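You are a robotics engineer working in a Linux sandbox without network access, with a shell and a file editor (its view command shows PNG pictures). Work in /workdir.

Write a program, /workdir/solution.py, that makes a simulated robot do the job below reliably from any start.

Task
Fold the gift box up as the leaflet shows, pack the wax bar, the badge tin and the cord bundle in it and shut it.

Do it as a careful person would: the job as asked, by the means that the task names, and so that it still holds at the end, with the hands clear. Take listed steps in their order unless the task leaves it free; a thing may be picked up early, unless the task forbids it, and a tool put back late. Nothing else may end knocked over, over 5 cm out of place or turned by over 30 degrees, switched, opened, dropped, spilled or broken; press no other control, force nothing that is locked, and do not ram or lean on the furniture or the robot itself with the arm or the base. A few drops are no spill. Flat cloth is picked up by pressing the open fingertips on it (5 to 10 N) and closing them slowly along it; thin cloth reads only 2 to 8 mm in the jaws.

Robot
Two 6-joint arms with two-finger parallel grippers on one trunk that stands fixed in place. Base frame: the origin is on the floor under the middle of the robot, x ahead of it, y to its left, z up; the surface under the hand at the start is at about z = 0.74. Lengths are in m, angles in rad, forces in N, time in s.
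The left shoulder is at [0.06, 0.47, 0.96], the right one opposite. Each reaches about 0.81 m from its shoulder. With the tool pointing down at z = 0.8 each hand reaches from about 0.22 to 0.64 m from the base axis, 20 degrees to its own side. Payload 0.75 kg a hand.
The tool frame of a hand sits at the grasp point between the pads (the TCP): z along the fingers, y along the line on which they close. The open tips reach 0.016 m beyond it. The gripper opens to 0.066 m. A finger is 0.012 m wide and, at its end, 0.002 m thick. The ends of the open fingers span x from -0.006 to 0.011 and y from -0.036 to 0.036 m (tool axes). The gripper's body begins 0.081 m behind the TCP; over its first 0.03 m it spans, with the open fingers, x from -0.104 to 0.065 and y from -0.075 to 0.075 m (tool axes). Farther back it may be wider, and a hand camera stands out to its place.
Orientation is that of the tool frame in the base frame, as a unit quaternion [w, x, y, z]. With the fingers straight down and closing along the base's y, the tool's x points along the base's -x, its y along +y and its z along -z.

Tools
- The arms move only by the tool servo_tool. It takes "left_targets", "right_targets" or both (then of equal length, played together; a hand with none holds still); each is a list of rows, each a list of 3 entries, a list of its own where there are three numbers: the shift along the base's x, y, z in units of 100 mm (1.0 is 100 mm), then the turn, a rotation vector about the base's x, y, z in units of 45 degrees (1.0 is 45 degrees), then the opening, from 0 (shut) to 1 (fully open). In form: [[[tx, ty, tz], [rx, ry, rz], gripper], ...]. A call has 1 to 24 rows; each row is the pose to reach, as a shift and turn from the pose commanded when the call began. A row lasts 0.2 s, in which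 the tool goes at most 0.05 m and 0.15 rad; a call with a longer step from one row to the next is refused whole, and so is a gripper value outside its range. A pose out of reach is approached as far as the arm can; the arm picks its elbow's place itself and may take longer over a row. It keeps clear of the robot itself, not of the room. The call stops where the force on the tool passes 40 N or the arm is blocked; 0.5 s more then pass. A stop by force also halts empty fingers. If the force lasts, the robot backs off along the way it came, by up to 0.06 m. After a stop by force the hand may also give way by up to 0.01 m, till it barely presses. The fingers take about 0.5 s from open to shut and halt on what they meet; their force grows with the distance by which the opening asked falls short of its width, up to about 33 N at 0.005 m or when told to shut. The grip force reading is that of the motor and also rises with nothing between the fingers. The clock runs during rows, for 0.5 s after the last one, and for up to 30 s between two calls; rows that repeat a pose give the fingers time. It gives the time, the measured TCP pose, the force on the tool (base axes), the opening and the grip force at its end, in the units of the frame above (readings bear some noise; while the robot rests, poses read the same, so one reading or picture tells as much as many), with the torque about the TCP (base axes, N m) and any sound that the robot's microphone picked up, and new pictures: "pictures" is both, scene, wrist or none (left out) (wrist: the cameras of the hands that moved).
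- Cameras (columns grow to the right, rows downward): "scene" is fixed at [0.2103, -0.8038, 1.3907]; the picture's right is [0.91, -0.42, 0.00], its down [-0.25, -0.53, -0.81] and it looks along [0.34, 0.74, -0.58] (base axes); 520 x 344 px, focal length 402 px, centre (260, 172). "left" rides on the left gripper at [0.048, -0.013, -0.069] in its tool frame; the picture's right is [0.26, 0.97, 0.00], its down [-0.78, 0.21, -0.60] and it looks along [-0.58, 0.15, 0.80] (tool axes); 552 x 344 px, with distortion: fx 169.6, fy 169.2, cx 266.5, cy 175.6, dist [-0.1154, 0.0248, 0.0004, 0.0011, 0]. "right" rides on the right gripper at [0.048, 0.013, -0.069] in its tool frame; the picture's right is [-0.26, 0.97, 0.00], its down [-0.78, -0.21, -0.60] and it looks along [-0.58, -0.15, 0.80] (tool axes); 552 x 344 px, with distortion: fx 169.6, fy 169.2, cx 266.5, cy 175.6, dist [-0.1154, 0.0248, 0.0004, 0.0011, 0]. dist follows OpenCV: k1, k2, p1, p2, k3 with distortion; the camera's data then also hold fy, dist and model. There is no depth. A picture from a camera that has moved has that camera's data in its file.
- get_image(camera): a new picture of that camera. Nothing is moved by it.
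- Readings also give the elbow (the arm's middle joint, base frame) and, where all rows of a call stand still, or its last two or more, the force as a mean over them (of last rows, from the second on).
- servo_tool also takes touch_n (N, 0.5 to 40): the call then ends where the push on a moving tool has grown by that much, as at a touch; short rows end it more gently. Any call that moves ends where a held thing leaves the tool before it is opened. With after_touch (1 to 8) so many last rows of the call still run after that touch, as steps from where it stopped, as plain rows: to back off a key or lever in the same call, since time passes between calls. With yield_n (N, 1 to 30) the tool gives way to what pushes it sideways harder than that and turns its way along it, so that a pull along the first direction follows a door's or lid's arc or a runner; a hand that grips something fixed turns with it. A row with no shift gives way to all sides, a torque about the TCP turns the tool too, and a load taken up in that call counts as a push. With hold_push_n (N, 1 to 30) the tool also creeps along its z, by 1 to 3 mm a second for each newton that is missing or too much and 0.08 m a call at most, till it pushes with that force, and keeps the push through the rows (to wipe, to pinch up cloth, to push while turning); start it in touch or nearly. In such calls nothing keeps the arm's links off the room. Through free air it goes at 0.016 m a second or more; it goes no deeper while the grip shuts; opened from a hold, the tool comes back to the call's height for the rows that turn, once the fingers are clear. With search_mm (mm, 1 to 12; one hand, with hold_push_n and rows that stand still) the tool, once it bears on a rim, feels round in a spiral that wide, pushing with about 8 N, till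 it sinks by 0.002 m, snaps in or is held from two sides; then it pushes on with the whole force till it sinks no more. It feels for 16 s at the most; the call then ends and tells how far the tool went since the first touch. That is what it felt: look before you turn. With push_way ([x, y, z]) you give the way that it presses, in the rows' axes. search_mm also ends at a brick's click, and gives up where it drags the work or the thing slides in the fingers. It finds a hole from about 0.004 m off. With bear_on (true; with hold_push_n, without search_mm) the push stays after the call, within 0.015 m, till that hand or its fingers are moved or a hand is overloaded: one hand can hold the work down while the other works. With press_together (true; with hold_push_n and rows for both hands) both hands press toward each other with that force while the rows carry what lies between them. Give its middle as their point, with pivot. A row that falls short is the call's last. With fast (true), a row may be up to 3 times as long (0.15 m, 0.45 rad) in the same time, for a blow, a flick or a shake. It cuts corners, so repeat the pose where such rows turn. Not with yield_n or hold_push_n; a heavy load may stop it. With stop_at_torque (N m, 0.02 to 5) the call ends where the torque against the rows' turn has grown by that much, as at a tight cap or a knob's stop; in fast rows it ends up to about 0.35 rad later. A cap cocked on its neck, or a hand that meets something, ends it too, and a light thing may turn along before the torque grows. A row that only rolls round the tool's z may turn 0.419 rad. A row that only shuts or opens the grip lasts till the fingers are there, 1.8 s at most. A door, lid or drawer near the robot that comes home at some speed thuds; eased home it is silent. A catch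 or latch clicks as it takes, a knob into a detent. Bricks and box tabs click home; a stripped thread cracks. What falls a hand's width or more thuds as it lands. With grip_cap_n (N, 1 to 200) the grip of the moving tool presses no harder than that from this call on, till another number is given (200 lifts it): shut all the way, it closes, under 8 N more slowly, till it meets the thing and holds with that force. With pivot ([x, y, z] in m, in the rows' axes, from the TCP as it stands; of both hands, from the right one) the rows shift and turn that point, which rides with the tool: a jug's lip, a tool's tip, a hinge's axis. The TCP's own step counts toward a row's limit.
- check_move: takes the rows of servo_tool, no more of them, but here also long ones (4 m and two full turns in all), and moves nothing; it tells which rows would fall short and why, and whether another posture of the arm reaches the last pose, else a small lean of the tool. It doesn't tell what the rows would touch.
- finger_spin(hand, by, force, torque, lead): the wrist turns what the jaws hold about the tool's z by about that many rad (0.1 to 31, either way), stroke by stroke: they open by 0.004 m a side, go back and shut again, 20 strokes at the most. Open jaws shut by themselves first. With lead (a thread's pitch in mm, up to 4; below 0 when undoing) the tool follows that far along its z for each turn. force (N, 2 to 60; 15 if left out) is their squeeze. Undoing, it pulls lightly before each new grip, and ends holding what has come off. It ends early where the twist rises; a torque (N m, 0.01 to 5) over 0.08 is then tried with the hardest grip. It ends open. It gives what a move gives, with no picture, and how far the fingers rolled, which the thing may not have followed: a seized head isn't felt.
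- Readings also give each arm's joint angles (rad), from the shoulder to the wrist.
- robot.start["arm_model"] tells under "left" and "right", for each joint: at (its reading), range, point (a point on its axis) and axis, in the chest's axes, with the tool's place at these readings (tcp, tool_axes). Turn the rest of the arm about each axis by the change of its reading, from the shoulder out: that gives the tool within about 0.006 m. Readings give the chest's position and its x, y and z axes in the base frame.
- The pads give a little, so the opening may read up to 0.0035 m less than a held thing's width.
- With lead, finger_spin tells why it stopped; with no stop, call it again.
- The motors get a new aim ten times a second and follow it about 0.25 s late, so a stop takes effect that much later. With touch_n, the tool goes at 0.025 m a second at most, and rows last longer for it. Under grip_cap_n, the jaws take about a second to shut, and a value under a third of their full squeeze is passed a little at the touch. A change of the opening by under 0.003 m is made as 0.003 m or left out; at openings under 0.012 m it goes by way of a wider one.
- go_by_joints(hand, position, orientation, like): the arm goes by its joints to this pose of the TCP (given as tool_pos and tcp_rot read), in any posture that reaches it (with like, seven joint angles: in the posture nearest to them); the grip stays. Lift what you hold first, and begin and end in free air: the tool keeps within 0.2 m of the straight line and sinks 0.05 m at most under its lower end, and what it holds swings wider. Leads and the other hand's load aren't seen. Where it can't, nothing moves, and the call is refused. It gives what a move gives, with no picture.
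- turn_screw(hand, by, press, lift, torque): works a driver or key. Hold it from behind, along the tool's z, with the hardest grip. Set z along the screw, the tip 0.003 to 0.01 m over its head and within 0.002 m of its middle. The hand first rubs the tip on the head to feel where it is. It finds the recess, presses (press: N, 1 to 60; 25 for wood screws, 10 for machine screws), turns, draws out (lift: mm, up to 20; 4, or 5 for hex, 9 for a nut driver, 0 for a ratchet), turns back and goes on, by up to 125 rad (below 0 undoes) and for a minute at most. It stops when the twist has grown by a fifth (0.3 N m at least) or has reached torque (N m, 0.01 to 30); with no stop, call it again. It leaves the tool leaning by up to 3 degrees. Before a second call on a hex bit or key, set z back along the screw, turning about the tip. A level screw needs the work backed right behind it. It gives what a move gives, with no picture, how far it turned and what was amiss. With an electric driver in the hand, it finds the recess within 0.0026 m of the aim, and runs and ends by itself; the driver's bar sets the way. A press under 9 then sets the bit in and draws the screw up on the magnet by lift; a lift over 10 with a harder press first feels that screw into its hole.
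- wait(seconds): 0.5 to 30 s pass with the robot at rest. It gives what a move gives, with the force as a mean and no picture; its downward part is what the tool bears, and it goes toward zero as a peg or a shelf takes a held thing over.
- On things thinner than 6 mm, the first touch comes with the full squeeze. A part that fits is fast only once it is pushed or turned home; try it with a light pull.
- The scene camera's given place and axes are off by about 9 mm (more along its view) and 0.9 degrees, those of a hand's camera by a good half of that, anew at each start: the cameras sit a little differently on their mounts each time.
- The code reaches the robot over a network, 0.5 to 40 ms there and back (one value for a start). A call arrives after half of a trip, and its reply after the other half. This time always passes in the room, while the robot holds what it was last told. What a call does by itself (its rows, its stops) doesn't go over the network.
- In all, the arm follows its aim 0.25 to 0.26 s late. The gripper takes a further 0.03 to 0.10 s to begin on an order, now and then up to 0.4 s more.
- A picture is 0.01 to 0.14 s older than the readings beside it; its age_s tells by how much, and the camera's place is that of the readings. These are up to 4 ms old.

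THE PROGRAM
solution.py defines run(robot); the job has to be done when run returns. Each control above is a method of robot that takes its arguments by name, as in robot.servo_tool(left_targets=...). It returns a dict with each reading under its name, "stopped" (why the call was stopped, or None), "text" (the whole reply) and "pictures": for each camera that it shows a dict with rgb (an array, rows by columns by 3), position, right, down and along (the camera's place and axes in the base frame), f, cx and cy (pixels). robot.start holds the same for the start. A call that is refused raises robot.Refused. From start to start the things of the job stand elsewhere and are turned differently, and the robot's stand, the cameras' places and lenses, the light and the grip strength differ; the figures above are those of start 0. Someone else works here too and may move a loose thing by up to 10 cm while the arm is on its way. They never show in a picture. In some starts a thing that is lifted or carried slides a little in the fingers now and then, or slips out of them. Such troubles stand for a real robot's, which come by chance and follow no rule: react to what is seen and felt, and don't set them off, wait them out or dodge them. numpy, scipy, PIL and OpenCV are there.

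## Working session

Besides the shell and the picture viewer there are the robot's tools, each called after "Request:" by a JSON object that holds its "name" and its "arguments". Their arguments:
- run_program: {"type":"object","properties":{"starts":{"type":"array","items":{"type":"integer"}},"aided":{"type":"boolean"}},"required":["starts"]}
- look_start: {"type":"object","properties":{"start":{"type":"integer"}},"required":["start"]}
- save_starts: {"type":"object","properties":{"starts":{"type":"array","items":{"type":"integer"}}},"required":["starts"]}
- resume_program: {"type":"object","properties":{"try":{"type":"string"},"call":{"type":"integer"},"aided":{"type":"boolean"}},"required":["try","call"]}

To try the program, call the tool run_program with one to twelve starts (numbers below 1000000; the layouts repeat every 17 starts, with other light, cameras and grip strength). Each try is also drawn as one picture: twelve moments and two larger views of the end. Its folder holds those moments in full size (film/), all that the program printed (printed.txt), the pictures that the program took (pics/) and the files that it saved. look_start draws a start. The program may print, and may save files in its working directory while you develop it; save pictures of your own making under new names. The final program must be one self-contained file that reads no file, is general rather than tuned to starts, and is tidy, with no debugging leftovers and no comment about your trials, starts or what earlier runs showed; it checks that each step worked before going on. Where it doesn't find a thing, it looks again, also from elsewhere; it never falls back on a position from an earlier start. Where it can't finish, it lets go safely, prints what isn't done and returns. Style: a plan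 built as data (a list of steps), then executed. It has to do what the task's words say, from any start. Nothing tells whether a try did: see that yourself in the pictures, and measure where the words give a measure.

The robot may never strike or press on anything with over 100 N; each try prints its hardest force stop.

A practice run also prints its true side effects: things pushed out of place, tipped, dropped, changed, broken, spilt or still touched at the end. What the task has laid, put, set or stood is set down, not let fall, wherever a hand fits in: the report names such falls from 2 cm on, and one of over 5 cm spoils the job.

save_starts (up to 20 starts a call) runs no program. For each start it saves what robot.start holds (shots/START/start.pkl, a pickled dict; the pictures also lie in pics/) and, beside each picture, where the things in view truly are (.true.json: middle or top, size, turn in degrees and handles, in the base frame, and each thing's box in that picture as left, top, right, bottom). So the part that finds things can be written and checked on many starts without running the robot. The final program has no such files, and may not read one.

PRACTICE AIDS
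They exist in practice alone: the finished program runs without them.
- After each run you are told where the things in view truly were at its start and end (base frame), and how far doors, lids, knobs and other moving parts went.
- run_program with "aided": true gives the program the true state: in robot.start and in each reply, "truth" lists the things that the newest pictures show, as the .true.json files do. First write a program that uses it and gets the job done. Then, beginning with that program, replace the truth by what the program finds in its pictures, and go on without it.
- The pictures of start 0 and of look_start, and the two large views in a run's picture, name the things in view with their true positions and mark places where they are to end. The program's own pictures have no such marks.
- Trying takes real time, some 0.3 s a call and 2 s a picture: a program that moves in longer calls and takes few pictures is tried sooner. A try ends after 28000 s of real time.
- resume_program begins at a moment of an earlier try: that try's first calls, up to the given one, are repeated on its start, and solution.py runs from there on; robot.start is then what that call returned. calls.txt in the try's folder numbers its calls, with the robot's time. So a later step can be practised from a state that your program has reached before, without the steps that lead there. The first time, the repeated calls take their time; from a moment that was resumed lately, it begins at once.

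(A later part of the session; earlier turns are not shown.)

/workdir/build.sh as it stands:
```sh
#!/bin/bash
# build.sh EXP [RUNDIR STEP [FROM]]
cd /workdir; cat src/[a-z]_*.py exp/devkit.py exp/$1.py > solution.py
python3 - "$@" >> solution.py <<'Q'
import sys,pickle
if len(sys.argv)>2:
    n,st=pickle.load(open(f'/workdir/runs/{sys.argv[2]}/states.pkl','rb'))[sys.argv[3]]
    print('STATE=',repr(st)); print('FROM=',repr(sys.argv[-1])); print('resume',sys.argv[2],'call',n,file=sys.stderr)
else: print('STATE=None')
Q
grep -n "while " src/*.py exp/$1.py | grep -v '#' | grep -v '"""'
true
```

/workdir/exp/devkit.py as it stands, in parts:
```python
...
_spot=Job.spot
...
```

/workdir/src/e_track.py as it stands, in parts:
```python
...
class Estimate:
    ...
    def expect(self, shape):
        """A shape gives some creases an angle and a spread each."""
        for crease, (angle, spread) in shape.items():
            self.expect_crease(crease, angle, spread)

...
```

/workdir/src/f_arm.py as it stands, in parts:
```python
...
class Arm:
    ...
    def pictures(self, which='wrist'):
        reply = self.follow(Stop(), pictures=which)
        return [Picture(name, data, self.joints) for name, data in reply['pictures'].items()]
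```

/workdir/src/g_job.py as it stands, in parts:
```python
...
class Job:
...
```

```bash
cd /workdir && cat src/f_arm.py exp/devkit.py w/dry.py w/dryhooks.py w/lg.sh w/ed.py
```

```text
# ---------------------------------------------------------------- moving an arm

OPEN = 65.9
NO_PUSH = np.zeros(3)
Stop = namedtuple('Stop', 'pose opening push', defaults=(None, None, None))  # None: stays as it is


class Trouble(Exception):
    """A step did not go as it should."""


def grip_pose(point, toward, lean=0.0, roll=0.0, ahead=0.0):
    """The tool with its fingertips at a point and its body leaning `toward` a level direction.

    With roll 0 or 180 the jaws close along that direction, and the point lies so far `ahead` of their middle.
    """
    toward = unit(vec(toward[0], toward[1], 0))
    tilt = rot(np.cross(Z, toward), lean)
    R = tilt @ rot(Z, roll) @ np.array([np.cross(Z, toward), toward, -Z]).T
    return pose(R, vec(*point) - ahead * tilt @ toward - R @ TIP)


def tip_of(tool):
    return apply(tool, TIP)


def raised(tool, height):
    return pose(p=height * Z) @ tool


def ease(side, poses):
    """How far (degrees) a run of tool poses stays from the joints' limits and from a stretched elbow or wrist."""
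    qs = [joints_for(side, tool) for tool in poses]
    if any(q is None for q in qs) or np.abs(np.diff(qs, axis=0)).max(initial=0) > 180:
        return -90.0
    return min(min(joint_margin(q), q[2] - 38, q[4] - 8) for q in qs)


class Arm:
    """Moves one hand to true poses: allows for the joints' reading errors, sag and friction."""

    def __init__(self, robot, side):
        self.robot, self.side = robot, side
        self.estimate, self.clicks = None, 0
        self.read(robot.start)
        self.aim_joints, self.aim_opening = self.joints, self.opening
        self.push, self.trim, self.heading = NO_PUSH, np.zeros(6), np.zeros(6)
        self.friction = 0.75 * FRICTION
        self.sent, self.exact = None, False

    def read(self, reply):
        q = np.degrees(np.delete(reply[self.side + '_joint angles'], 2))
        finer = joints_for(self.side, pose(tool_at(self.side, q)[:3, :3], 1000 * vec(*reply[self.side + '_tool_pos'])), q)
        self.joints = q if finer is None or np.abs(finer - q).max() > 0.5 else finer
        self.opening = 1000 * reply[self.side + '_gripper_width']
        self.grip = reply[self.side + '_grip_force']
        self.force, self.moment = vec(*reply[self.side + '_ft_force']), vec(*reply[self.side + '_moment'])
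        self.clicks += ''.join(re.findall('heard:.*', reply['text'])).count('click')

    @property
    def offsets(self):
        return self.estimate.offsets(self.side)

    @property
    def tool(self):
        return tool_at(self.side, self.joints + self.offsets)

    @property
    def aim(self):
        return tool_at(self.side, self.aim_joints + self.offsets)

    @property
    def lag(self):
        """How far the fingertips stay behind their aim."""
        return tip_of(self.aim) - tip_of(self.tool)

    def synchronise(self):
        """Give the arm a command that is known exactly, where it stands."""
        self.sent = tool_at(self.side, self.aim_joints - give(self.side, self.aim_joints, NO_PUSH))
        x, y, z, w = Rotation.from_matrix(self.sent[:3, :3]).as_quat()
        self.read(self.robot.go_by_joints(hand=self.side, position=list(self.sent[:3, 3] / 1000), orientation=[w, x, y, z]))
        self.exact = True

    def targets(self, rows):
        """The servo's rows for rows of (joints, opening, push), which become the arm's aim."""
        targets, start = [], self.sent
        for q, opening, push in rows:
            self.heading = np.clip(self.heading + (q - self.aim_joints) / 0.15, -1, 1)
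            self.aim_joints, self.aim_opening, self.push = q, opening, push
            self.sent = tool_at(self.side, q + self.trim - give(self.side, q, push) + self.friction * self.heading)
            shift, turn = (self.sent - start)[:3, 3], rotvec(self.sent @ inv(start))
            targets.append([list(shift / 100), list(turn / 45), float(np.clip(opening / OPEN, 0, 1))])
        return {self.side + '_targets': targets}

    def halted(self, reply):
        """Take in a reply; where the call did not run to its end, the aim becomes what the arm got to."""
        self.read(reply)
        if not reply['stopped'] and not re.search('out of reach|fell short|falls short', reply['text']):
            return False
        self.give_up_aim()
        return True

    def give_up_aim(self):
        self.aim_joints, self.aim_opening, self.push = self.joints, self.opening, NO_PUSH
        self.heading, self.exact = np.zeros(6), False
        self.sent = tool_at(self.side, self.joints)

    def send(self, rows, pictures='none', **options):
        """Play rows, call after call; they go on where something leaves the fingers, as the caller checks its grip."""
        for _ in range(len(rows) // 24 + 6):
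            reply = self.robot.servo_tool(**self.targets(rows[:24]), pictures=pictures, **options)
            if self.halted(reply):
                row = re.search(r'stopped in row (\d+)', reply['text'])
                if not row or 'held thing left' not in reply['text']:
                    break
                rows = rows[int(row.group(1)):]
                rows[:1] = self.rows([Stop(tool_at(self.side, q + self.offsets), *rest) for q, *rest in rows[:1]], 10, 3)
            else:
                rows = rows[24:]
            if not rows:
                return reply
        raise Trouble(f"the {self.side} arm halted: {reply['stopped'] or 'out of reach'}")

    def rows(self, stops, speed, turn):
        rows, q = [], self.aim_joints + self.offsets
        last = Stop(self.aim, self.aim_opening, self.push)
        for stop in stops:
            stop = Stop(*(old if new is None else new for old, new in zip(last, stop)))
            count = int(max(np.linalg.norm(tip_of(stop.pose) - tip_of(last.pose)) / speed,
                            np.linalg.norm(rotvec(stop.pose @ inv(last.pose))) / turn,
                            np.linalg.norm(stop.push - last.push) / 10)) + 1
            for t in np.arange(1, count + 1) / count:
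                q = joints_for(self.side, blend(last.pose, stop.pose, t, TIP), q)
                if joint_margin(q) < -2:
                    raise Trouble(f'a pose is out of the {self.side} arm\'s reach')
                rows.append((q - self.offsets, (1 - t) * last.opening + t * stop.opening, (1 - t) * last.push + t * stop.push))
            last = stop
        return rows

    def follow(self, *stops, speed=25.0, turn=5.5, **options):
        """Go through the stops; speed (mm) and turn (degrees) are for each fifth of a second."""
        return self.send(self.rows(stops, speed, turn), **options)

    def travel(self, target, opening=None, height=90.0):
        """Go to a pose with the fingertips at least so high over the table on the way."""
        def up(tool):
            return raised(tool, max(TABLE_Z + height - tip_of(tool)[2], 0))

        start, end = up(self.aim), up(target)
        if tip_of(start)[2] > tip_of(self.aim)[2] + 1:
            self.follow(Stop(start, push=NO_PUSH))
        if not self.exact:
            self.synchronise()
        q0, q1 = self.aim_joints + self.offsets, joints_for(self.side, end)
        if joint_margin(q1) < -2:
            raise Trouble(f'a pose is out of the {self.side} arm\'s reach')
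        stops, count = [], int(np.abs(q1 - q0).max() / 12) + 1
        for t in np.arange(1, count + 1) / count:
            tool = tool_at(self.side, q0 + t * (q1 - q0))
            level = raised(tool, (1 - t) * tip_of(start)[2] + t * tip_of(end)[2] - tip_of(tool)[2])
            stops.append(Stop(level if joint_margin(joints_for(self.side, level, q0 + t * (q1 - q0))) > 0 else tool, opening))
        self.follow(*stops, Stop(target), speed=32, turn=6.2)
        self.learn()

    def learn(self):
        """In free air: put what the joints lag behind down to friction and to sag."""
        lag = np.clip(self.aim_joints - self.joints, -0.6, 0.6)
        self.friction = np.clip(self.friction + 0.3 * lag * self.heading, 0.2 * FRICTION, 1.5 * FRICTION)
        self.trim = 0.7 * self.trim + 0.3 * lag

    def approach(self, above, target, within=1.2):
        """Come down to a pose in free air; what the joints miss it by is allowed for in another run-up."""
        for _ in range(4):
            self.follow(Stop(above, push=NO_PUSH), Stop(target), speed=10)
            if np.linalg.norm(self.lag) < within:
                return
            self.trim = np.clip(self.trim + 0.8 * (self.aim_joints - self.joints), -1.2, 1.2)

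    def bear(self, force):
        """Bring the downward push of the resting fingertips to so many newtons."""
        for _ in range(4):
            missing = force - self.force[2]
            if abs(missing) < 3:
                return
            self.follow(Stop(push=self.push - 0.8 * np.clip(missing, -10, 10) * Z))
        if self.force[2] < 0.5 * force:
            raise Trouble(f'the {self.side} hand found nothing to press on')

    def press(self, target, force):
        self.follow(Stop(target), Stop(push=-force * Z), speed=4)
        self.bear(force)

    def lift_off(self, height=80):
        self.follow(Stop(push=NO_PUSH), Stop(raised(self.aim, height)))

    def wait(self, seconds):
        self.read(self.robot.wait(seconds=seconds))

    def pictures(self, which='wrist'):
        reply = self.follow(Stop(), pictures=which)
        return [Picture(name, data, self.joints) for name, data in reply['pictures'].items()]
import pickle,signal,sys,copy,traceback,time
np.set_printoptions(precision=1,suppress=True,linewidth=220)
def _too_long(*a): raise TimeoutError('watchdog')
SH={'back wall':'back','right back ear':'back ear+','left back ear':'back ear-','lid':'lid','right side':'side+','left side':'side-','right lid wing':'wing+','left lid wing':'wing-','front wall':'front','right front ear':'front ear+','left front ear':'front ear-','wall top':'rim','inner wall':'inner','lid flap':'flap'}
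AB=lambda n: n.replace('front ear','fe').replace('back ear','be').replace('side','s').replace('wing','w')
class Spy:
    def __init__(s,r,n=0): s.r=r; s.start=r.start; s.n=n; s.ang={}; s.T={}; s.Bt=None; s.t=0; s.last={}; s.note(r.start); s.Refused=getattr(r,'Refused',Exception)
    def note(s,r):
        s.last=r; s.t=r.get('t',s.t); T={t['name']:t for t in r.get('truth',[])}; s.T.update(T)
        s.ang.update({SH[n[9:]]:t['now'] for n,t in T.items() if n[9:] in SH})
        if 'gift box' in T: b=T['gift box']; s.Bt=flat_pose(b['centre'][0]*1e3,b['centre'][1]*1e3,b['yaw']); s.tilt=b['tilt']; s.bz=b['centre'][2]*1e3-741.5
    def __getattr__(s,k):
        f=getattr(s.r,k)
        def g(**a):
            s.n+=1
            if s.n>3000: raise TimeoutError('too many calls')
            r=f(**a); s.note(r); return r
        return g
D=type('D',(),{})(); D.log=[]; D.verbose=1; D.fine=.9; D.shown={}; D.depth=0
def _truth():
    sp=D.spy
    if sp.Bt is None: return ''
    ch={n:a for n,a in sp.ang.items() if abs(a-D.shown.get(n,0))>D.fine}; D.shown.update(ch)
    return f"| {sp.Bt[0,3]:.0f},{sp.Bt[1,3]:.0f},{yaw_of(sp.Bt):.0f}"+(f" tilt{sp.tilt} z{sp.bz:.0f}" if sp.tilt or abs(sp.bz)>1.2 else '')+' '+' '.join(f"{AB(n)}={a:.{1 if D.fine<.5 else 0}f}" for n,a in ch.items())
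def _caller():
    f=sys._getframe(2); names=[]
    while f and not isinstance(f.f_locals.get('self',f.f_locals.get('j')),Job):
        names.append(f.f_code.co_name); f=f.f_back
    return (f"{f.f_code.co_name}." if f else '')+(names[-1] if names else '')
def _show(arm,tag):
    B=inv(arm.estimate.box); T=B@arm.tool; w=arm.opening; r=D.spy.last
    extra=[l[:90] for l in r.get('text','').split('\n') if l and not l.startswith(('t:','left_','right_','chest','truth','right joints','left joints','stops so far'))]
    e=apply(B,tip_of(arm.tool))-apply(B,tip_of(arm.aim)); F=B[:3,:3]@arm.force
    print(f"#{D.spy.n} {D.spy.t:.0f}s {tag} {arm.side[0]} [{' '.join('%.0f'%v for v in tip_of(T))}] L{np.degrees(np.arccos(min(1,-T[2,2]))):.0f} e[{' '.join('%.1f'%v for v in e)}] F[{' '.join('%.0f'%v for v in F)}]{(' M[%.1f %.1f]'%tuple((B[:3,:3]@arm.moment)[:2])) if D.fine<.3 else ''} w{w:.1f}/{arm.grip:.0f}",_truth(),*extra)
_send,_wait,_update=Arm.send,Arm.wait,Estimate.update
def send(self,*a,**k):
    tag=_caller(); D.depth+=1
    try: r=_send(self,*a,**k)
    except Trouble: D.depth==1 and _show(self,tag+' HALT'); raise
    finally: D.depth-=1
    if k.get('pictures','none')=='none' and not D.depth: _show(self,tag)
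    return r
def wait(self,seconds): _wait(self,seconds); _show(self,'wait')
def update(self,p):
    x0,P0=self.x.copy(),self.P.copy(); f=self.fit(p); keep=self.fit; self.fit=lambda p: f
    try: ok=_update(self,p)
    finally: del self.fit
    _keep(p,x0,P0,self)
    ang=' '.join(f"{AB(n)}={a:.0f}({D.spy.ang.get(n,0):.0f})" for n,a in self.angles.items() if abs(a-x0[34+CREASES.index(n)])>1 or abs(a-D.spy.ang.get(n,a))>3)
    err='' if D.spy.Bt is None else wrap(self.x[:3]-(*D.spy.Bt[:2,3],yaw_of(D.spy.Bt)))
    print(f"#{D.spy.n} look {p.name[0]} {f[2]:.0f}/{f[3]:.0f}/{f[4]:.0f}{'' if ok>0 else ' REJECTED' if ok else ' blind'} moved{wrap(self.x[:3]-x0[:3])} err{err} {ang}")
    return ok
def _keep(p,x0,P0,est):
    name=f'my_{D.spy.n:03d}_{p.name}.png'
    if not D.dry: cv2.imwrite(name,p.rgb[...,::-1])
    D.log.append(dict(n=D.spy.n,file=name,name=p.name,joints=p.joints,data={k:v for k,v in p._data.items() if k!='rgb'},x0=x0,P0=P0,x=est.x.copy(),P=est.P.copy(),mounts=est.mounts,ang=dict(D.spy.ang),Bt=D.spy.Bt,T=copy.deepcopy(D.spy.T)))
_pic=Picture.__init__
def pic_init(self,name,data,joints=None): _pic(self,name,data,joints); self._data=data
Arm.send,Arm.wait,Estimate.update,Picture.__init__=send,wait,update,pic_init
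_spot=Job.spot
def spot(self,item,pictures,*a):
    m=_spot(self,item,pictures,*a); t=D.spy.T.get(item.name); P=self.places.get(item.name)
    if pictures is not getattr(self,'first',None):
        for p in pictures: _keep(p,self.estimate.x.copy(),self.estimate.P.copy(),self.estimate)
    print(f"#{D.spy.n} spot {item.name[:3]} miss {m:.1f}",'' if P is None else f"at {P[0,3]:.0f},{P[1,3]:.0f},{wrap(yaw_of(P),180):.0f}",'' if not t else f"true {t['centre'][0]*1e3:.0f},{t['centre'][1]*1e3:.0f},{wrap(t['yaw'],180):.0f} z{t['centre'][2]*1e3:.0f} tilt{t['tilt']}")
    return m
Job.spot=spot
def snap(job,arm,which='both'):
    for p in arm.pictures(which): _keep(p,job.estimate.x.copy(),job.estimate.P.copy(),job.estimate)
    print(f'#{D.spy.n} snap',_truth())
def freeze(job):
    def flat(o):
        if isinstance(o,Arm): return ('ARM',o.side)
        if isinstance(o,dict): return {k:flat(v) for k,v in o.items()}
        if hasattr(o,'__dict__') and type(o).__name__ in globals(): return ('OBJ',type(o).__name__,flat(o.__dict__))
        if isinstance(o,list): return [flat(v) for v in o]
        return o
    return pickle.dumps(dict(job=flat({k:v for k,v in job.__dict__.items() if k not in('robot','arms','estimate','first')}),est=job.estimate.__dict__,
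        arms={s:{k:v for k,v in a.__dict__.items() if k not in('robot','estimate')} for s,a in job.arms.items()},n=D.spy.n,ang=D.spy.ang))
def thaw(state,robot):
    d=pickle.loads(state); job=Job.__new__(Job); job.robot=D.spy=Spy(robot,d['n']); D.spy.ang={**d['ang'],**D.spy.ang}; D.shown=dict(D.spy.ang)
    job.estimate=Estimate.__new__(Estimate); job.estimate.__dict__=d['est']; job.arms={}
    for s,v in d['arms'].items():
        a=job.arms[s]=Arm.__new__(Arm); a.__dict__=v; a.robot=job.robot; a.estimate=job.estimate
    def un(o):
        if isinstance(o,tuple) and o and isinstance(o[0],str) and o[0]=='ARM': return job.arms[o[1]]
        if isinstance(o,tuple) and o and isinstance(o[0],str) and o[0]=='OBJ': x=globals()[o[1]].__new__(globals()[o[1]]); x.__dict__=un(o[2]); return x
        if isinstance(o,dict): return {k:un(v) for k,v in o.items()}
        if isinstance(o,list): return [un(v) for v in o]
        return o
    job.__dict__.update(un(d['job'])); return job
def dev_run(robot,steps,real=3600):
    """steps: list of (name, function of the job)"""
    signal.signal(signal.SIGALRM,_too_long); signal.alarm(real); signal.signal(signal.SIGVTALRM,_too_long); signal.setitimer(signal.ITIMER_VIRTUAL,900)
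    import io,builtins; D.out=io.StringIO(); keep=sys.stdout
    if type(robot).__name__!='Fake': sys.stdout=D.out
    D.dry=type(robot).__name__=='Fake'; states={}; t0=time.time()
    if STATE: job=thaw(STATE,robot); steps=steps[[n for n,_ in steps].index(FROM):]
    else: D.spy=Spy(robot); job=Job(D.spy)
    if D.dry: robot.attach(job)
    try:
        for name,f in steps:
            states[name]=(D.spy.n,freeze(job)); print(f'== {name} at call {D.spy.n}'); f(job)
        states['END']=(D.spy.n,freeze(job))
    except Exception as e: print('FAILED',repr(e)[:150],[(f.name,f.lineno) for f in traceback.extract_tb(e.__traceback__)][1:])
    finally:
        signal.alarm(0)
        if not D.dry: pickle.dump(D.log,open('log.pkl','wb')); pickle.dump(states,open('states.pkl','wb'))
        print('END call',D.spy.n,f'real {time.time()-t0:.0f}s',' '.join(f"{AB(n)}={a:.0f}" for n,a in D.spy.ang.items()))
        sys.stdout=keep
        if not D.dry: open('log.txt','w').write(D.out.getvalue()); print(''.join(D.out.getvalue().splitlines(True)[-2:]))
def chain(j,arm):
    if D.dry: return
    T=inv(j.box)@arm.tool; tips=[apply(T,TIP+s*arm.opening/2*Y) for s in (1,-1)]; tips.sort(key=lambda p:p[1]); P=panel_poses(D.spy.ang)
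    a=apply(inv(P['inner']),tips[1]); b=apply(inv(P['front']),tips[0])
    print(f"   inner r {-a[1]-INNER_Y:.0f} off {-a[2]:.1f}  outer r {-b[1]-HALF_D:.0f} off {-b[2]:.1f}  front {D.spy.ang['front']:.0f} curl {D.spy.ang['rim']+D.spy.ang['inner']:.0f}")
import sys,pickle,os
os.chdir('/workdir'); exec(open('solution.py').read())
class Fake:
    dry=True
    class Refused(Exception): pass
    def __init__(s,i):
        s.start=pickle.load(open(f'shots/{i}/start.pkl','rb')); s.t=0; s.w={'left':66,'right':66}; s.job=None
        s.q={h:np.degrees(np.delete(s.start[h+'_joint angles'],2)) for h in s.w}; s.cmd={h:tool_at(h,s.q[h]) for h in s.w}
    def attach(s,job):
        s.job=job
        for h,a in job.arms.items(): s.cmd[h]=a.sent; s.q[h]=a.joints
        exec(open('/workdir/w/dryhooks.py').read(),globals())
    def reply(s,pics={}):
        d={'text':'','stopped':None,'t':s.t,'pictures':pics}
        for h in s.w:
            a=s.job and s.job.arms[h]; q=a.aim_joints if a else s.q[h]
            d.update({h+'_joint angles':np.insert(np.radians(q),2,0),h+'_tool_pos':tool_at(h,q)[:3,3]/1e3,h+'_ft_force':-a.push if a else [0,0,0],h+'_gripper_width':max(s.w[h],2.5)/1e3,h+'_grip_force':12,h+'_moment':[0,0,0] if not a else np.cross(unit(a.estimate.box[:3,3]-a.tool[:3,3]),Z)})
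        return d
    def go_by_joints(s,hand,position,orientation):
        s.cmd[hand]=pose(Rotation.from_quat([*orientation[1:],orientation[0]]).as_matrix(),1e3*vec(*position)); s.t+=1.3; return s.reply()
    def servo_tool(s,pictures='none',**k):
        pics={}
        for h in s.w:
            if h+'_targets' not in k: continue
            rows=k[h+'_targets']; assert 1<=len(rows)<=24; C=last=s.cmd[h]
            for sh,tu,g in rows:
                T=pose(rot(45*vec(*tu))@C[:3,:3],C[:3,3]+100*vec(*sh))
                assert np.linalg.norm((T-last)[:3,3])<50 and np.linalg.norm(rotvec(T@inv(last)))<8.55,('row too long',(T-last)[:3,3],rotvec(T@inv(last)))
                last=T; s.w[h]=g*65.9; check(s,h,T)
            s.cmd[h]=last; s.t+=.2*len(rows)+.5
            if pictures in('wrist','both'): pics[h]=s.start['pictures'][h]
            if pictures in('scene','both'): pics['scene']=s.start['pictures']['scene']
        return s.reply(pics)
    def wait(s,seconds): s.t+=seconds; return s.reply()
    def check_move(s,**k): return {'text':''}
def boxpts(x,y,z): return [(a,b,c) for a in np.linspace(*x,3) for b in np.linspace(*y,3) for c in z]
BODY=np.array(boxpts((-28,28),(-75,75),(-72,-95))+boxpts((35,65),(-30,30),(-60,-88))+boxpts((-104,-35),(-28,28),(-80,-130))+boxpts((-30,30),(-30,30),(-160,-200,-230)))
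worst={}
def check(s,h,T):
    P=apply(T,BODY); o='left' if h=='right' else 'right'; tag=sys._getframe(2); 
    for what,v in (('table',P[:,2].min()-740),('slab',np.maximum(P[:,0]-185,P[:,2]-830).min()),('other',np.linalg.norm(P[:,None]-apply(s.cmd[o],BODY),axis=2).min()-25),('leaflet',(680+.35*(P[:,2]-740)-P[:,0]+1e3*(P[:,1]>170)).min())):
        if v<8 and v<worst.get((what,D.spy.n),99): worst[what,D.spy.n]=round(v)
for i in sys.argv[1:]:
    worst.clear(); run(Fake(int(i))); print('close:',worst)
Job.glance=lambda self,arm,which='wrist': bool(arm.pictures(which))
Job._spot=getattr(Job,'_spot',Job.spot)
Job.spot=lambda self,item,pictures,*a: self._spot(item,pictures) if pictures is getattr(self,'first',None) else 0
Job.holds=lambda self,item: True
#!/bin/bash
# lg.sh RUN START [from-step] [grep -v pattern]
f=$(ls -d /workdir/runs/$(printf %03d $1)_start$2*)/log.txt
sed -n "/== ${3:-}/,\$p" $f | grep -Ev "${4:-^$}" | sed 's/\.follow//' | cut -c1-170
def edit(path):
    global s,P
    P='/workdir/'+path; s=open(P).read()
def save(): open(P,'w').write(s)
def swap(start,end,new):
    global s
    a=s.index(start); b=s.index(end,a) if end else len(s); s=s[:a]+new+s[b:]; save()
def rep(a,b):
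    global s
    assert a in s,a
    s=s.replace(a,b); save()
```

```bash
cd /workdir && cat src/e_track.py src/e_zitems.py src/a_geom.py src/b_box.py
```

```text
# ---------------------------------------------------------------- tracking the box

class Outline:
    """Where a camera (posed in the box frame) should see card against the bare table."""

    def __init__(self, picture, camera, box, angles, chosen=slice(None)):
        poses = panel_poses(angles)
        stack = np.array(list(poses.values()))[EDGE_PANEL[chosen]]
        R, eye, back = stack[:, :3, :3], camera[:3, 3], inv(camera)
        middle = np.einsum('nij,nj->ni', R, EDGE_POINT[chosen]) + stack[:, :3, 3]
        outward = np.einsum('nij,nj->ni', R, EDGE_NORMAL[chosen])
        tangent = np.cross(R[:, :, 2], outward)
        across = unit(np.cross(tangent, middle - eye))
        across *= np.where(np.sum(across * outward, 1) < 0, -1, 1)[:, None]
        face = R[:, :, 2] * np.sign(np.sum(across * R[:, :, 2], 1))[:, None]
        self.points = middle + CARD / 2 * np.where(EDGE_CREASED[chosen, None], across, face)
        self.moves = EDGE_MOVES[chosen]
        self.picture, self.back, self.poses = picture, back, poses
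        self.pixels = self.project(self.points)
        way = (self.project(self.points + 0.1 * tangent) - self.pixels) / 0.1
        self.weight = np.minimum(np.linalg.norm(way, axis=1) / 0.8, 1) if picture.name != 'scene' else np.ones(len(way))
        self.normal = unit(way)[:, ::-1] * (1, -1)
        self.normal *= np.sign(np.sum(self.normal * (self.project(self.points + across) - self.pixels), 1))[:, None]
        rays = middle - eye
        far = np.linalg.norm(rays, axis=1)
        behind = apply(box, eye + rays * eye[2] / np.maximum(-rays[:, 2:], 1e-3))
        self.free = picture.shows(apply(back, self.points), 4) & (far > 70) & (abs(behind[:, :2] - TABLE_MIDDLE) < TABLE_HALF).all(1)
        pixel = far[:, None] / picture.focal[0]
        for gap in (0.5 + 1.5 * pixel, 0.5 + 4 * pixel):
            self.free &= np.isinf(first_hit(poses, eye, self.points + across * gap))

    def project(self, points):
        return self.picture.project(apply(self.back, points))

    def agreement(self, gap=3.0):
        """For each point, from 1 (card inside and table outside) to -1 (the picture contradicts it)."""
        inside, outside = self.pixels - gap * self.normal, self.pixels + gap * self.normal
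        card, table, lit = self.picture.card, self.picture.table, self.picture.lit
        wrong = np.maximum(sample(table, inside) * sample(lit, inside), sample(card, outside) * sample(lit, outside))
        return self.free * self.weight * (sample(card, inside) * sample(table, outside) - wrong)

    def match(self, reach):
        """How far along its normal each point's edge lies in the picture, and where one was found."""
        offsets = np.arange(-np.max(reach), np.max(reach) + 0.01, 0.5)
        n = self.normal[:, None]
        grid = self.pixels[:, None] + n * offsets[:, None]
        picture = self.picture
        step = sample(picture.bluish, grid + n) - sample(picture.bluish, grid - n)
        score = step * (sample(picture.card, grid - 3 * n) > 0.5) * (sample(picture.table, grid + 3 * n) > 0.5)
        score *= abs(offsets) <= np.reshape(reach, (-1, 1))
        best = np.argmax(score * (1 - 0.4 * abs(offsets) / offsets[-1]), 1)
        near = np.maximum(score - 0.6 * score.max(1, keepdims=True), 0) * (abs(offsets - offsets[best, None]) < 1.6)
        return near @ offsets / np.maximum(near.sum(1), 1e-6), self.free & (score.max(1) > 8) & (near.sum(1) > 0)

    def slopes(self):
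        """Pixels along the normals for a turn and a shift of the whole box, and for a turn of each crease."""
        pull = np.stack([np.sum((self.project(self.points + 0.01 * e) - self.pixels) * self.normal, 1) / 0.01
                         for e in np.eye(3)], 1)
        columns = []
        for name in CREASES:
            panel, T = PANELS[name], self.poses[name]
            columns.append(np.cross(self.points - apply(T, panel.point), pull) @ (T[:3, :3] @ panel.axis))
        return np.hstack([np.radians(np.cross(self.points, pull)), pull, np.radians(np.array(columns).T) * self.moves])


class Estimate:
    """A Kalman filter over the box's place, its creases, and the errors of the joints and cameras."""

    JOINTS = {'left': slice(4, 10), 'right': slice(10, 16)}
    CAMERAS = {'scene': slice(16, 22), 'left': slice(22, 28), 'right': slice(28, 34)}
    FOLDS = slice(34, None)
    JITTER = vec(0.15, 0.15, 0.15, 0.5, 0.5, 0.5)
    locked = ()

    def __init__(self, mounts):
        self.mounts = mounts
        self.x = np.r_[0, 0, 0, TABLE_Z, np.zeros(30 + len(CREASES))]
        joints, hand = (0.3, 0.5, 0.5, 1.5, 1.8, 1.8), (0.4, 0.4, 0.4, 0.3, 0.3, 0.3)
        spread = np.r_[20, 20, 5, 1.5, joints, joints, 0.7, 0.7, 0.7, 7, 7, 7, hand, hand, [0.1] * len(CREASES)]
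        self.P = np.diag(spread ** 2)

    @property
    def box(self):
        return flat_pose(*self.x[:4])

    @property
    def angles(self):
        return dict(zip(CREASES, self.x[self.FOLDS]))

    @property
    def loose(self):
        """The bent creases that nothing holds."""
        return [name for name, angle in self.angles.items() if abs(angle) > 5 and name not in self.locked]

    def offsets(self, side):
        return self.x[self.JOINTS[side]]

    def spread(self, crease):
        i = self.FOLDS.start + CREASES.index(crease)
        return np.sqrt(self.P[i, i])

    def reset(self, i, value, spread):
        self.x[i] = value
        self.P[i, :] = self.P[:, i] = 0
        self.P[i, i] = spread ** 2

    def expect_box(self, box, shift, turn):
        for i, (value, spread) in enumerate(((box[0, 3], shift), (box[1, 3], shift), (yaw_of(box), turn))):
            self.reset(i, value, spread)

    def expect_crease(self, crease, angle, spread):
        self.reset(self.FOLDS.start + CREASES.index(crease), angle, spread)

    def expect(self, shape):
        """A shape gives some creases an angle and a spread each."""
        for crease, (angle, spread) in shape.items():
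            self.expect_crease(crease, angle, spread)

    def lock(self, angles):
        self.locked = (*self.locked, *angles)
        for crease, angle in angles.items():
            self.expect_crease(crease, angle, 0.1)

    def loosen(self):
        """Allow for small moves of the box, its bent creases and the joints since the last look."""
        joints = [0.03, 0.04, 0.04, 0.12, 0.12, 0.12]
        creases = [0.3 * (name in self.loose) for name in CREASES]
        self.P += np.diag(np.r_[0.8, 0.8, 0.25, 0, joints, joints, np.zeros(18), creases] ** 2)

    def camera(self, picture, x=None):
        """The true pose of the camera that took a picture."""
        x = self.x if x is None else x
        error = x[self.CAMERAS[picture.name]]
        if picture.name == 'scene':
            return pose(rot(error[:3]) @ picture.read_pose[:3, :3], picture.read_pose[:3, 3] + error[3:])
        tool = tool_at(picture.name, picture.joints + x[self.JOINTS[picture.name]])
        R = rot(error[:3])
        return tool @ pose(R, TIP - R @ TIP + error[3:]) @ self.mounts[picture.name]

    def view(self, picture, u):
        """The camera's pose in the box frame; u is the state followed by this one picture's own error."""
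        return inv(flat_pose(*u[:4])) @ self.camera(picture, u) @ pose(rot(u[-6:-3]), u[-3:])

    def outline(self, picture, u, chosen=slice(None)):
        return Outline(picture, self.view(picture, u), flat_pose(*u[:4]), dict(zip(CREASES, u[self.FOLDS])), chosen)

    def slopes(self, picture, u, outline):
        """Pixels along the outline's normals for a change of each entry of u."""
        H = np.zeros((6 + len(CREASES), len(u)))
        H[6:, self.FOLDS.start:-6] = np.eye(len(CREASES))
        here = self.view(picture, u)
        used = np.r_[0:4, self.JOINTS.get(picture.name, slice(0, 0)), self.CAMERAS[picture.name], -6:0]
        for i in used:
            move = here @ inv(self.view(picture, u + 0.01 * np.eye(len(u))[i]))
            H[:6, i] = np.r_[rotvec(move), move[:3, 3]] / 0.01
        return outline.slopes() @ H

    def scan(self, picture, u, crease, spread):
        """The angle of a doubtful crease at which the outline agrees best with the picture."""
        i = self.FOLDS.start + CREASES.index(crease)
        chosen = EDGE_MOVES[:, CREASES.index(crease)]
        angles = np.arange(max(u[i] - 4 * spread, -60 if 'ear' in crease else 0), u[i] + 3 * spread, 2.0)
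        scores = [self.outline(picture, u + (a - u[i]) * np.eye(len(u))[i], chosen).agreement().sum()
                  - 0.5 * ((a - u[i]) / spread) ** 2 for a in angles]
        return angles[np.argmax(scores)] if max(scores) > 3 else u[i]

    def fit(self, picture):
        """The state that explains a picture best, its covariance, and how many outline points agree and disagree."""
        prior = np.r_[self.x, np.zeros(6)]
        P = block_diag(self.P, np.diag(self.JITTER ** 2))
        known, u = np.linalg.inv(P), prior.copy()
        doubtful = [name for name in CREASES if self.spread(name) > 6]
        firm = ~EDGE_MOVES[:, [CREASES.index(name) for name in doubtful]].any(1)
        for turn, limit in enumerate((40, 26, 14, 7, 4, 5, 3, 2.5)):
            if turn == 5:
                for name in doubtful:
                    u[self.FOLDS.start + CREASES.index(name)] = self.scan(picture, u, name, self.spread(name))
            outline = self.outline(picture, u)
            J = self.slopes(picture, u, outline)
            reach = np.minimum(2.5 + 3.5 * np.sqrt(np.sum((J @ P) * J, 1)), limit)
            gaps, found = outline.match(reach)
            found &= firm | (turn >= 5)
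            J, gaps, step = J[found], gaps[found], np.zeros(len(u))
            for soft in (max(limit / 2, 1.0), max(limit / 4, 0.8), max(limit / 6, 0.6)):
                weight = outline.weight[found] / (1 + ((gaps - J @ step) / soft) ** 2) / 1.2 ** 2
                information = known + (J.T * weight) @ J
                step = np.linalg.solve(information, (J.T * weight) @ gaps + known @ (prior - u))
            u += step
        agreement = self.outline(picture, u).agreement()
        surprise = (u - prior) @ known @ (u - prior)
        return u[:-6], np.linalg.inv(information)[:-6, :-6], agreement.clip(0).sum(), -agreement.clip(None, 0).sum(), surprise

    def update(self, picture):
        """Take a picture in if it shows the box about where it is thought to be; gives how well it agrees."""
        x, P, right, wrong, surprise = self.fit(picture)
        score = right - 3 * wrong - 10 - 5 * max(surprise - 60, 0)
        if score > 0:
            self.x, self.P = x, P
        return score if score > 0 or wrong > 15 or surprise > 60 else 0

    def search(self, pictures, shift, turn):
        """Places within so much of the expected one, best first, where the box would cover card and no table."""
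        points = card_points(self.angles, 9)[::8]
        steps = np.arange(-shift, shift + 1, 14.0)
        shifts = np.array([(dx, dy, 0) for dx in steps for dy in steps])
        views = [(p, inv(self.camera(p)), p.card - 1.5 * p.table) for p in pictures]
        found = []
        for yaw in self.x[2] + np.arange(-turn, turn + 1, 6.0):
            places = apply(flat_pose(*self.x[:2], yaw, self.x[3]), points) + shifts[:, None]
            score = np.zeros(len(shifts))
            for picture, back, plane in views:
                seen = apply(back, places)
                score += np.sum(sample(plane, picture.project(seen), 0) * picture.shows(seen, 0), 1)
            found.append((score.max(), *(self.x[:2] + shifts[score.argmax(), :2]), yaw))
        return [flat_pose(*place) for _, *place in sorted(found, reverse=True)[:4]]


# ---------------------------------------------------------------- the things to pack

def corners(xs, ys, zs):
    return [(x, y, z) for x in xs for y in ys for z in zs]


def ring(count):
    angles = np.arange(count) * 2 * np.pi / count
    return np.c_[np.cos(angles), np.sin(angles)]


class Item:
    """A thing to pack, known by a colour; `hull` spans its part of that colour, with x along its length."""

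    def __init__(self, name, length, width, hull, shows):
        self.name, self.length, self.width, self.hull, self.shows = name, length, width, np.array(hull, float), shows
        self.symmetry = 180 if length > width else 30

    def grips(self, place, step=None):
        return [place @ pose(rot(Z, turn)) @ grip_pose((0, 0, 4), Y) for turn in range(0, 360, step or self.symmetry)]

    def patch(self, picture, camera):
        """The pixels of the largest patch of this colour on the table, or None."""
        red, _, blue = np.moveaxis(np.log(picture.colour / picture.colour[..., 1:2]), -1, 0)
        cast = np.median((blue - red)[picture.table > 0.9]) if picture.table.max() > 0.9 else 0.35
        mask = self.shows(red, blue, cast) & (picture.value > 45)
        pixels = np.argwhere(cv2.morphologyEx(mask.astype(np.uint8), cv2.MORPH_OPEN, np.ones((2, 2))))[:, ::-1] - 0.5
        if len(pixels) < 12:
            return None
        rays = picture.rays(pixels) @ camera[:3, :3].T
        depth = (TABLE_Z + 15 - camera[2, 3]) / np.minimum(rays[:, 2], -1e-3)
        spots = (camera[:3, 3] + depth[:, None] * rays)[:, :2]
        on_table = np.all((spots > (170, -650)) & (spots < (800, 450)), 1)
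        area = on_table * (depth / picture.focal[0]) ** 2
        some = spots[::len(spots) // 200 + 1]
        near = np.linalg.norm(some[:, None] - spots, axis=2) < self.length
        chosen = near[np.argmax(near @ area)] & on_table
        if area[chosen].sum() < 150 or chosen.sum() < 12:
            return None
        return pixels[chosen], spots[chosen].mean(0)

    def locate(self, picture, camera, floor=TABLE_Z):
        """The thing's pose from one picture and by how many mm its outline misses."""
        patch = self.patch(picture, camera)
        if patch is None:
            return None, np.inf
        pixels, middle = patch
        ways = ring(24).T
        reach = np.max(pixels @ ways, 0) + 0.4
        pixel = np.linalg.norm(camera[:3, 3] - (*middle, floor)) / picture.focal[0]

        def residual(x):
            return np.max(picture.project(apply(inv(camera) @ flat_pose(*x, floor), self.hull)) @ ways, 0) - reach
        starts = [vec(*middle, yaw) for yaw in (0, 45, 90, 135)]
        fits = [gauss_newton(residual, x, x, vec(50, 50, 90), 6, 3.0)[0] for x in starts]
        best = min(fits, key=lambda x: np.abs(residual(x)).mean())
        return flat_pose(*best, floor), np.abs(residual(best)).mean() * pixel


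BAR = Item('wax bar', 85, 40, corners((-42.5, 42.5), (-20, 20), (0, 19)),
           lambda red, blue, cast: (red > 0.02) & (blue > 0.22))
TIN = Item('badge tin', 50, 50, [(*(25 * way), z) for way in ring(24) for z in (12, 19)],
           lambda red, blue, cast: (red < -0.1) & (blue - red > cast + 0.14))
CORD = Item('cord bundle', 80, 45, corners((-28, 28), (-22.5, 22.5), (6, 12)) + corners((-28, 28), (-17, 17), (1, 17)),
            lambda red, blue, cast: red > 0.45)
ITEMS = (BAR, TIN, CORD)
import re
from collections import namedtuple
from contextlib import suppress

import cv2
import numpy as np
from scipy.linalg import block_diag
from scipy.ndimage import map_coordinates
from scipy.spatial.transform import Rotation

# ---------------------------------------------------------------- geometry
# Lengths are in mm and angles in degrees; poses are 4 x 4 matrices.

TABLE_Z, TABLE_MIDDLE, TABLE_HALF = 740.0, (480, -230), (370, 640)
X, Y, Z = np.eye(3)
NOUGHT = np.zeros(3)


def vec(*values):
    return np.array(values, float)


def unit(v):
    return v / np.maximum(np.linalg.norm(v, axis=-1, keepdims=True), 1e-9)


def rot(axis, angle=None):
    """Rotation by an angle about an axis, or by a rotation vector."""
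    v = np.asarray(axis, float)
    if angle is not None:
        v = unit(v) * angle
    return cv2.Rodrigues(np.radians(v))[0]


def rotvec(R):
    return Rotation.from_matrix(R[:3, :3]).as_rotvec(degrees=True)


def pose(R=None, p=None):
    T = np.eye(4)
    if R is not None:
        T[:3, :3] = R
    if p is not None:
        T[:3, 3] = p
    return T


def inv(T):
    return pose(T[:3, :3].T, -T[:3, :3].T @ T[:3, 3])


def apply(T, points):
    return np.asarray(points, float) @ T[:3, :3].T + T[:3, 3]


def turn_about(point, axis, angle):
    R = rot(axis, angle)
    return pose(R, point - R @ point)


def flat_pose(x, y, yaw, z=TABLE_Z):
    return pose(rot(Z, yaw), (x, y, z))


def yaw_of(T):
    return np.degrees(np.arctan2(T[1, 0], T[0, 0]))


def wrap(angle, period=360.0):
    return (angle + period / 2) % period - period / 2


def blend(A, B, t, point):
    """A pose between two others, with this point of their own frame on a straight line."""
    R = rot(t * rotvec(B[:3, :3] @ A[:3, :3].T)) @ A[:3, :3]
    return pose(R, (1 - t) * apply(A, point) + t * apply(B, point) - R @ point)


def apart(A, B):
    """By how far and by what angle two poses differ."""
    return float(np.linalg.norm((A - B)[:3, 3])), float(np.linalg.norm(rotvec(A @ inv(B))))


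def orthonormal(R):
    u, _, vt = np.linalg.svd(R)
    return u @ vt


# ---------------------------------------------------------------- the box
# Box frame: origin on the table under the middle of the floor, y toward the lid.

CARD = 3.0
HALF_W, HALF_D, WALL = 76.5, 81.5, 51.0
EAR_Y, TOP_Y, INNER_Y, LID_Y, FLAP_Y, WING_X = 78.2, 132.6, 139.3, 132.4, 285.0, 72.0


def band(x0, y0, x1, y1):
    return [(-x0, y0), (x0, y0), (x1, y1), (-x1, y1)]


def make_panels():
    """name: (parent, point on the crease, way from the crease into the panel, outline)."""
    panels = {
        'floor': (None, None, None, band(HALF_W, -HALF_D, HALF_W, HALF_D)),
        'front': ('floor', (0, -HALF_D), (0, -1), band(HALF_W, -HALF_D, HALF_W, -TOP_Y)),
        'rim': ('front', (0, -TOP_Y), (0, -1), band(73.5, -TOP_Y, 73.5, -INNER_Y)),
        'inner': ('rim', (0, -INNER_Y), (0, -1), band(73.0, -INNER_Y, 70.5, -187.5)),
        'back': ('floor', (0, HALF_D), (0, 1), band(HALF_W, HALF_D, HALF_W, LID_Y)),
        'lid': ('back', (0, LID_Y), (0, 1), band(WING_X, LID_Y, WING_X, FLAP_Y)),
        'flap': ('lid', (0, FLAP_Y), (0, 1), band(67.0, FLAP_Y, 55.5, 328.0)),
    }
    wing = [(WING_X, 138), (82, 141), (92, 148), (104, 163), (115, 186), (115, 262), (WING_X, 279)]
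    for s, tag in ((1, '+'), (-1, '-')):
        def mirror(outline, sy=1):
            return [(s * x, sy * y) for x, y in outline]
        side = [(HALF_W, -EAR_Y), (127.5, -EAR_Y), (127.5, EAR_Y), (HALF_W, EAR_Y)]
        panels['side' + tag] = ('floor', (s * HALF_W, 0), (s, 0), mirror(side))
        for sy, name, end in ((-1, 'front ear', 138.0), (1, 'back ear', 136.0)):
            ear = [(79.5, EAR_Y), (125.5, EAR_Y), (125.5, end - 20), (116.5, end), (79.5, end)]
            panels[name + tag] = ('side' + tag, (s * 102.5, sy * EAR_Y), (0, sy), mirror(ear, sy))
        panels['wing' + tag] = ('lid', (s * WING_X, 209), (s, 0), mirror(wing))
        tab = [(25, -187.5), (58, -187.5), (56, -190.5), (27, -190.5)]
        panels['tab' + tag] = ('inner', (s * 41.5, -187.5), (0, -1), mirror(tab))
    return panels


class Panel:
    """A convex piece of the flat blank and the crease that it hangs on."""

    def __init__(self, parent, point, way, outline):
        self.parent = parent
        corners = np.array(outline, float)
        ahead = np.roll(corners, -1, 0)
        if np.sum(corners[:, 0] * ahead[:, 1] - corners[:, 1] * ahead[:, 0]) < 0:
            corners = corners[::-1]
        self.corners = corners
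        self.edges = np.roll(corners, -1, 0) - corners
        self.normals = unit(self.edges[:, ::-1] * (1, -1))
        self.offsets = np.sum(self.normals * corners, 1)
        if parent:
            self.point = vec(*point, CARD / 2)
            self.way = vec(*way, 0)
            self.axis = np.cross(self.way, Z)

    def outside(self, xy):
        """How far flat points lie outside the outline (negative inside)."""
        return np.max(xy @ self.normals.T - self.offsets, -1)


PANELS = {name: Panel(*data) for name, data in make_panels().items()}


def panel_poses(angles):
    """For each panel, the move from its place in the flat blank to its folded place."""
    poses = {}
    for name, panel in PANELS.items():
        if panel.parent is None:
            poses[name] = np.eye(4)
        elif angles.get(name):
            poses[name] = poses[panel.parent] @ turn_about(panel.point, panel.axis, angles[name])
        else:
            poses[name] = poses[panel.parent]
    return poses


def hangs_on(name, crease):
    return name is not None and (name == crease or hangs_on(PANELS[name].parent, crease))


def edge_points(step=5.0):
    """Points along the cuts and creases of the flat blank: panel index, place, outward normal, is a crease."""
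    rows = []
    for i, (name, panel) in enumerate(PANELS.items()):
        children = [p for p in PANELS.values() if p.parent == name]
        for corner, edge, normal in zip(panel.corners, panel.edges, panel.normals):
            count = int(np.linalg.norm(edge) / step)
            for t in (np.arange(count) + 0.5) / max(count, 1):
                point = corner + t * edge
                beyond = point + 0.5 * normal
                if panel.parent is None or PANELS[panel.parent].outside(beyond) > 0:
                    creased = any(child.outside(beyond) <= 0 for child in children)
                    rows.append((i, (*point, CARD / 2), (*normal, 0), creased))
    return [np.array(column) for column in zip(*rows)]


CREASES = [name for name in PANELS if name != 'floor' and not name.startswith('tab')]
EDGE_PANEL, EDGE_POINT, EDGE_NORMAL, EDGE_CREASED = edge_points()
EDGE_MOVES = np.array([[hangs_on(name, crease) for crease in CREASES] for name in PANELS])[EDGE_PANEL]


def card_points(angles, inset=0.0):
    """The edge points of the folded box, so far in from the edges."""
    poses = np.array(list(panel_poses(angles).values()))[EDGE_PANEL]
    return np.einsum('nij,nj->ni', poses[:, :3, :3], EDGE_POINT - inset * EDGE_NORMAL) + poses[:, :3, 3]


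def first_hit(poses, eye, points):
    """Share of the way from the eye to each point at which the ray first meets card."""
    nearest = np.full(len(points), np.inf)
    for name, panel in PANELS.items():
        back = inv(poses[name])
        start = apply(back, eye)
        ray = apply(back, points) - start
        t = (CARD / 2 - start[2]) / np.where(abs(ray[:, 2]) < 1e-6, 1e-6, ray[:, 2])
        hit = (t > 0) & (panel.outside(start[:2] + t[:, None] * ray[:, :2]) < 0)
        nearest = np.where(hit, np.minimum(nearest, t), nearest)
    return nearest
```

```bash
cd /workdir && cat > w/dryhooks.py <<'E'
Job.glance=lambda self,arm,which='wrist': bool(arm.pictures(which))
Job._spot=getattr(Job,'_spot',Job.spot)
Job.spot=lambda self,item,pictures,*a: self._spot(item,pictures) if pictures is getattr(self,'first',None) else 0
Job.holds=lambda self,item: True
def _rec(self,arm):
    arm.pictures('both'); self.estimate.expect(self.shapes[0])
Job.recognise=_rec
Job._roll=getattr(Job,'_roll',Job.roll_over)
Job.roll_over=lambda self,arm,flap: self._roll(arm,flap) or True
E
./build.sh all && timeout 560 python3 w/dry.py 3 > w/dry.txt; grep -E 'END|FAIL|close|==|:' w/dry.txt | cut -c1-600; tail -3 w/dry.txt | cut -c1-400
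```

```text
== find at call 2
== items at call 2
== sides at call 2
== clear at call 146
== backears at call 194
== startfront at call 232
== frontears at call 256
== raise at call 285
== latch at call 302
== wings at call 335
== flap at call 482
== topack at call 527
== bar at call 548
== tin at call 566
== cord at call 582
== shut at call 598
== retire at call 653
END call 662 real 13s 
close: {('other', 216): 6, ('other', 636): 0}
#662 snap 
END call 662 real 13s 
close: {('other', 216): 6, ('other', 636): 0}
```

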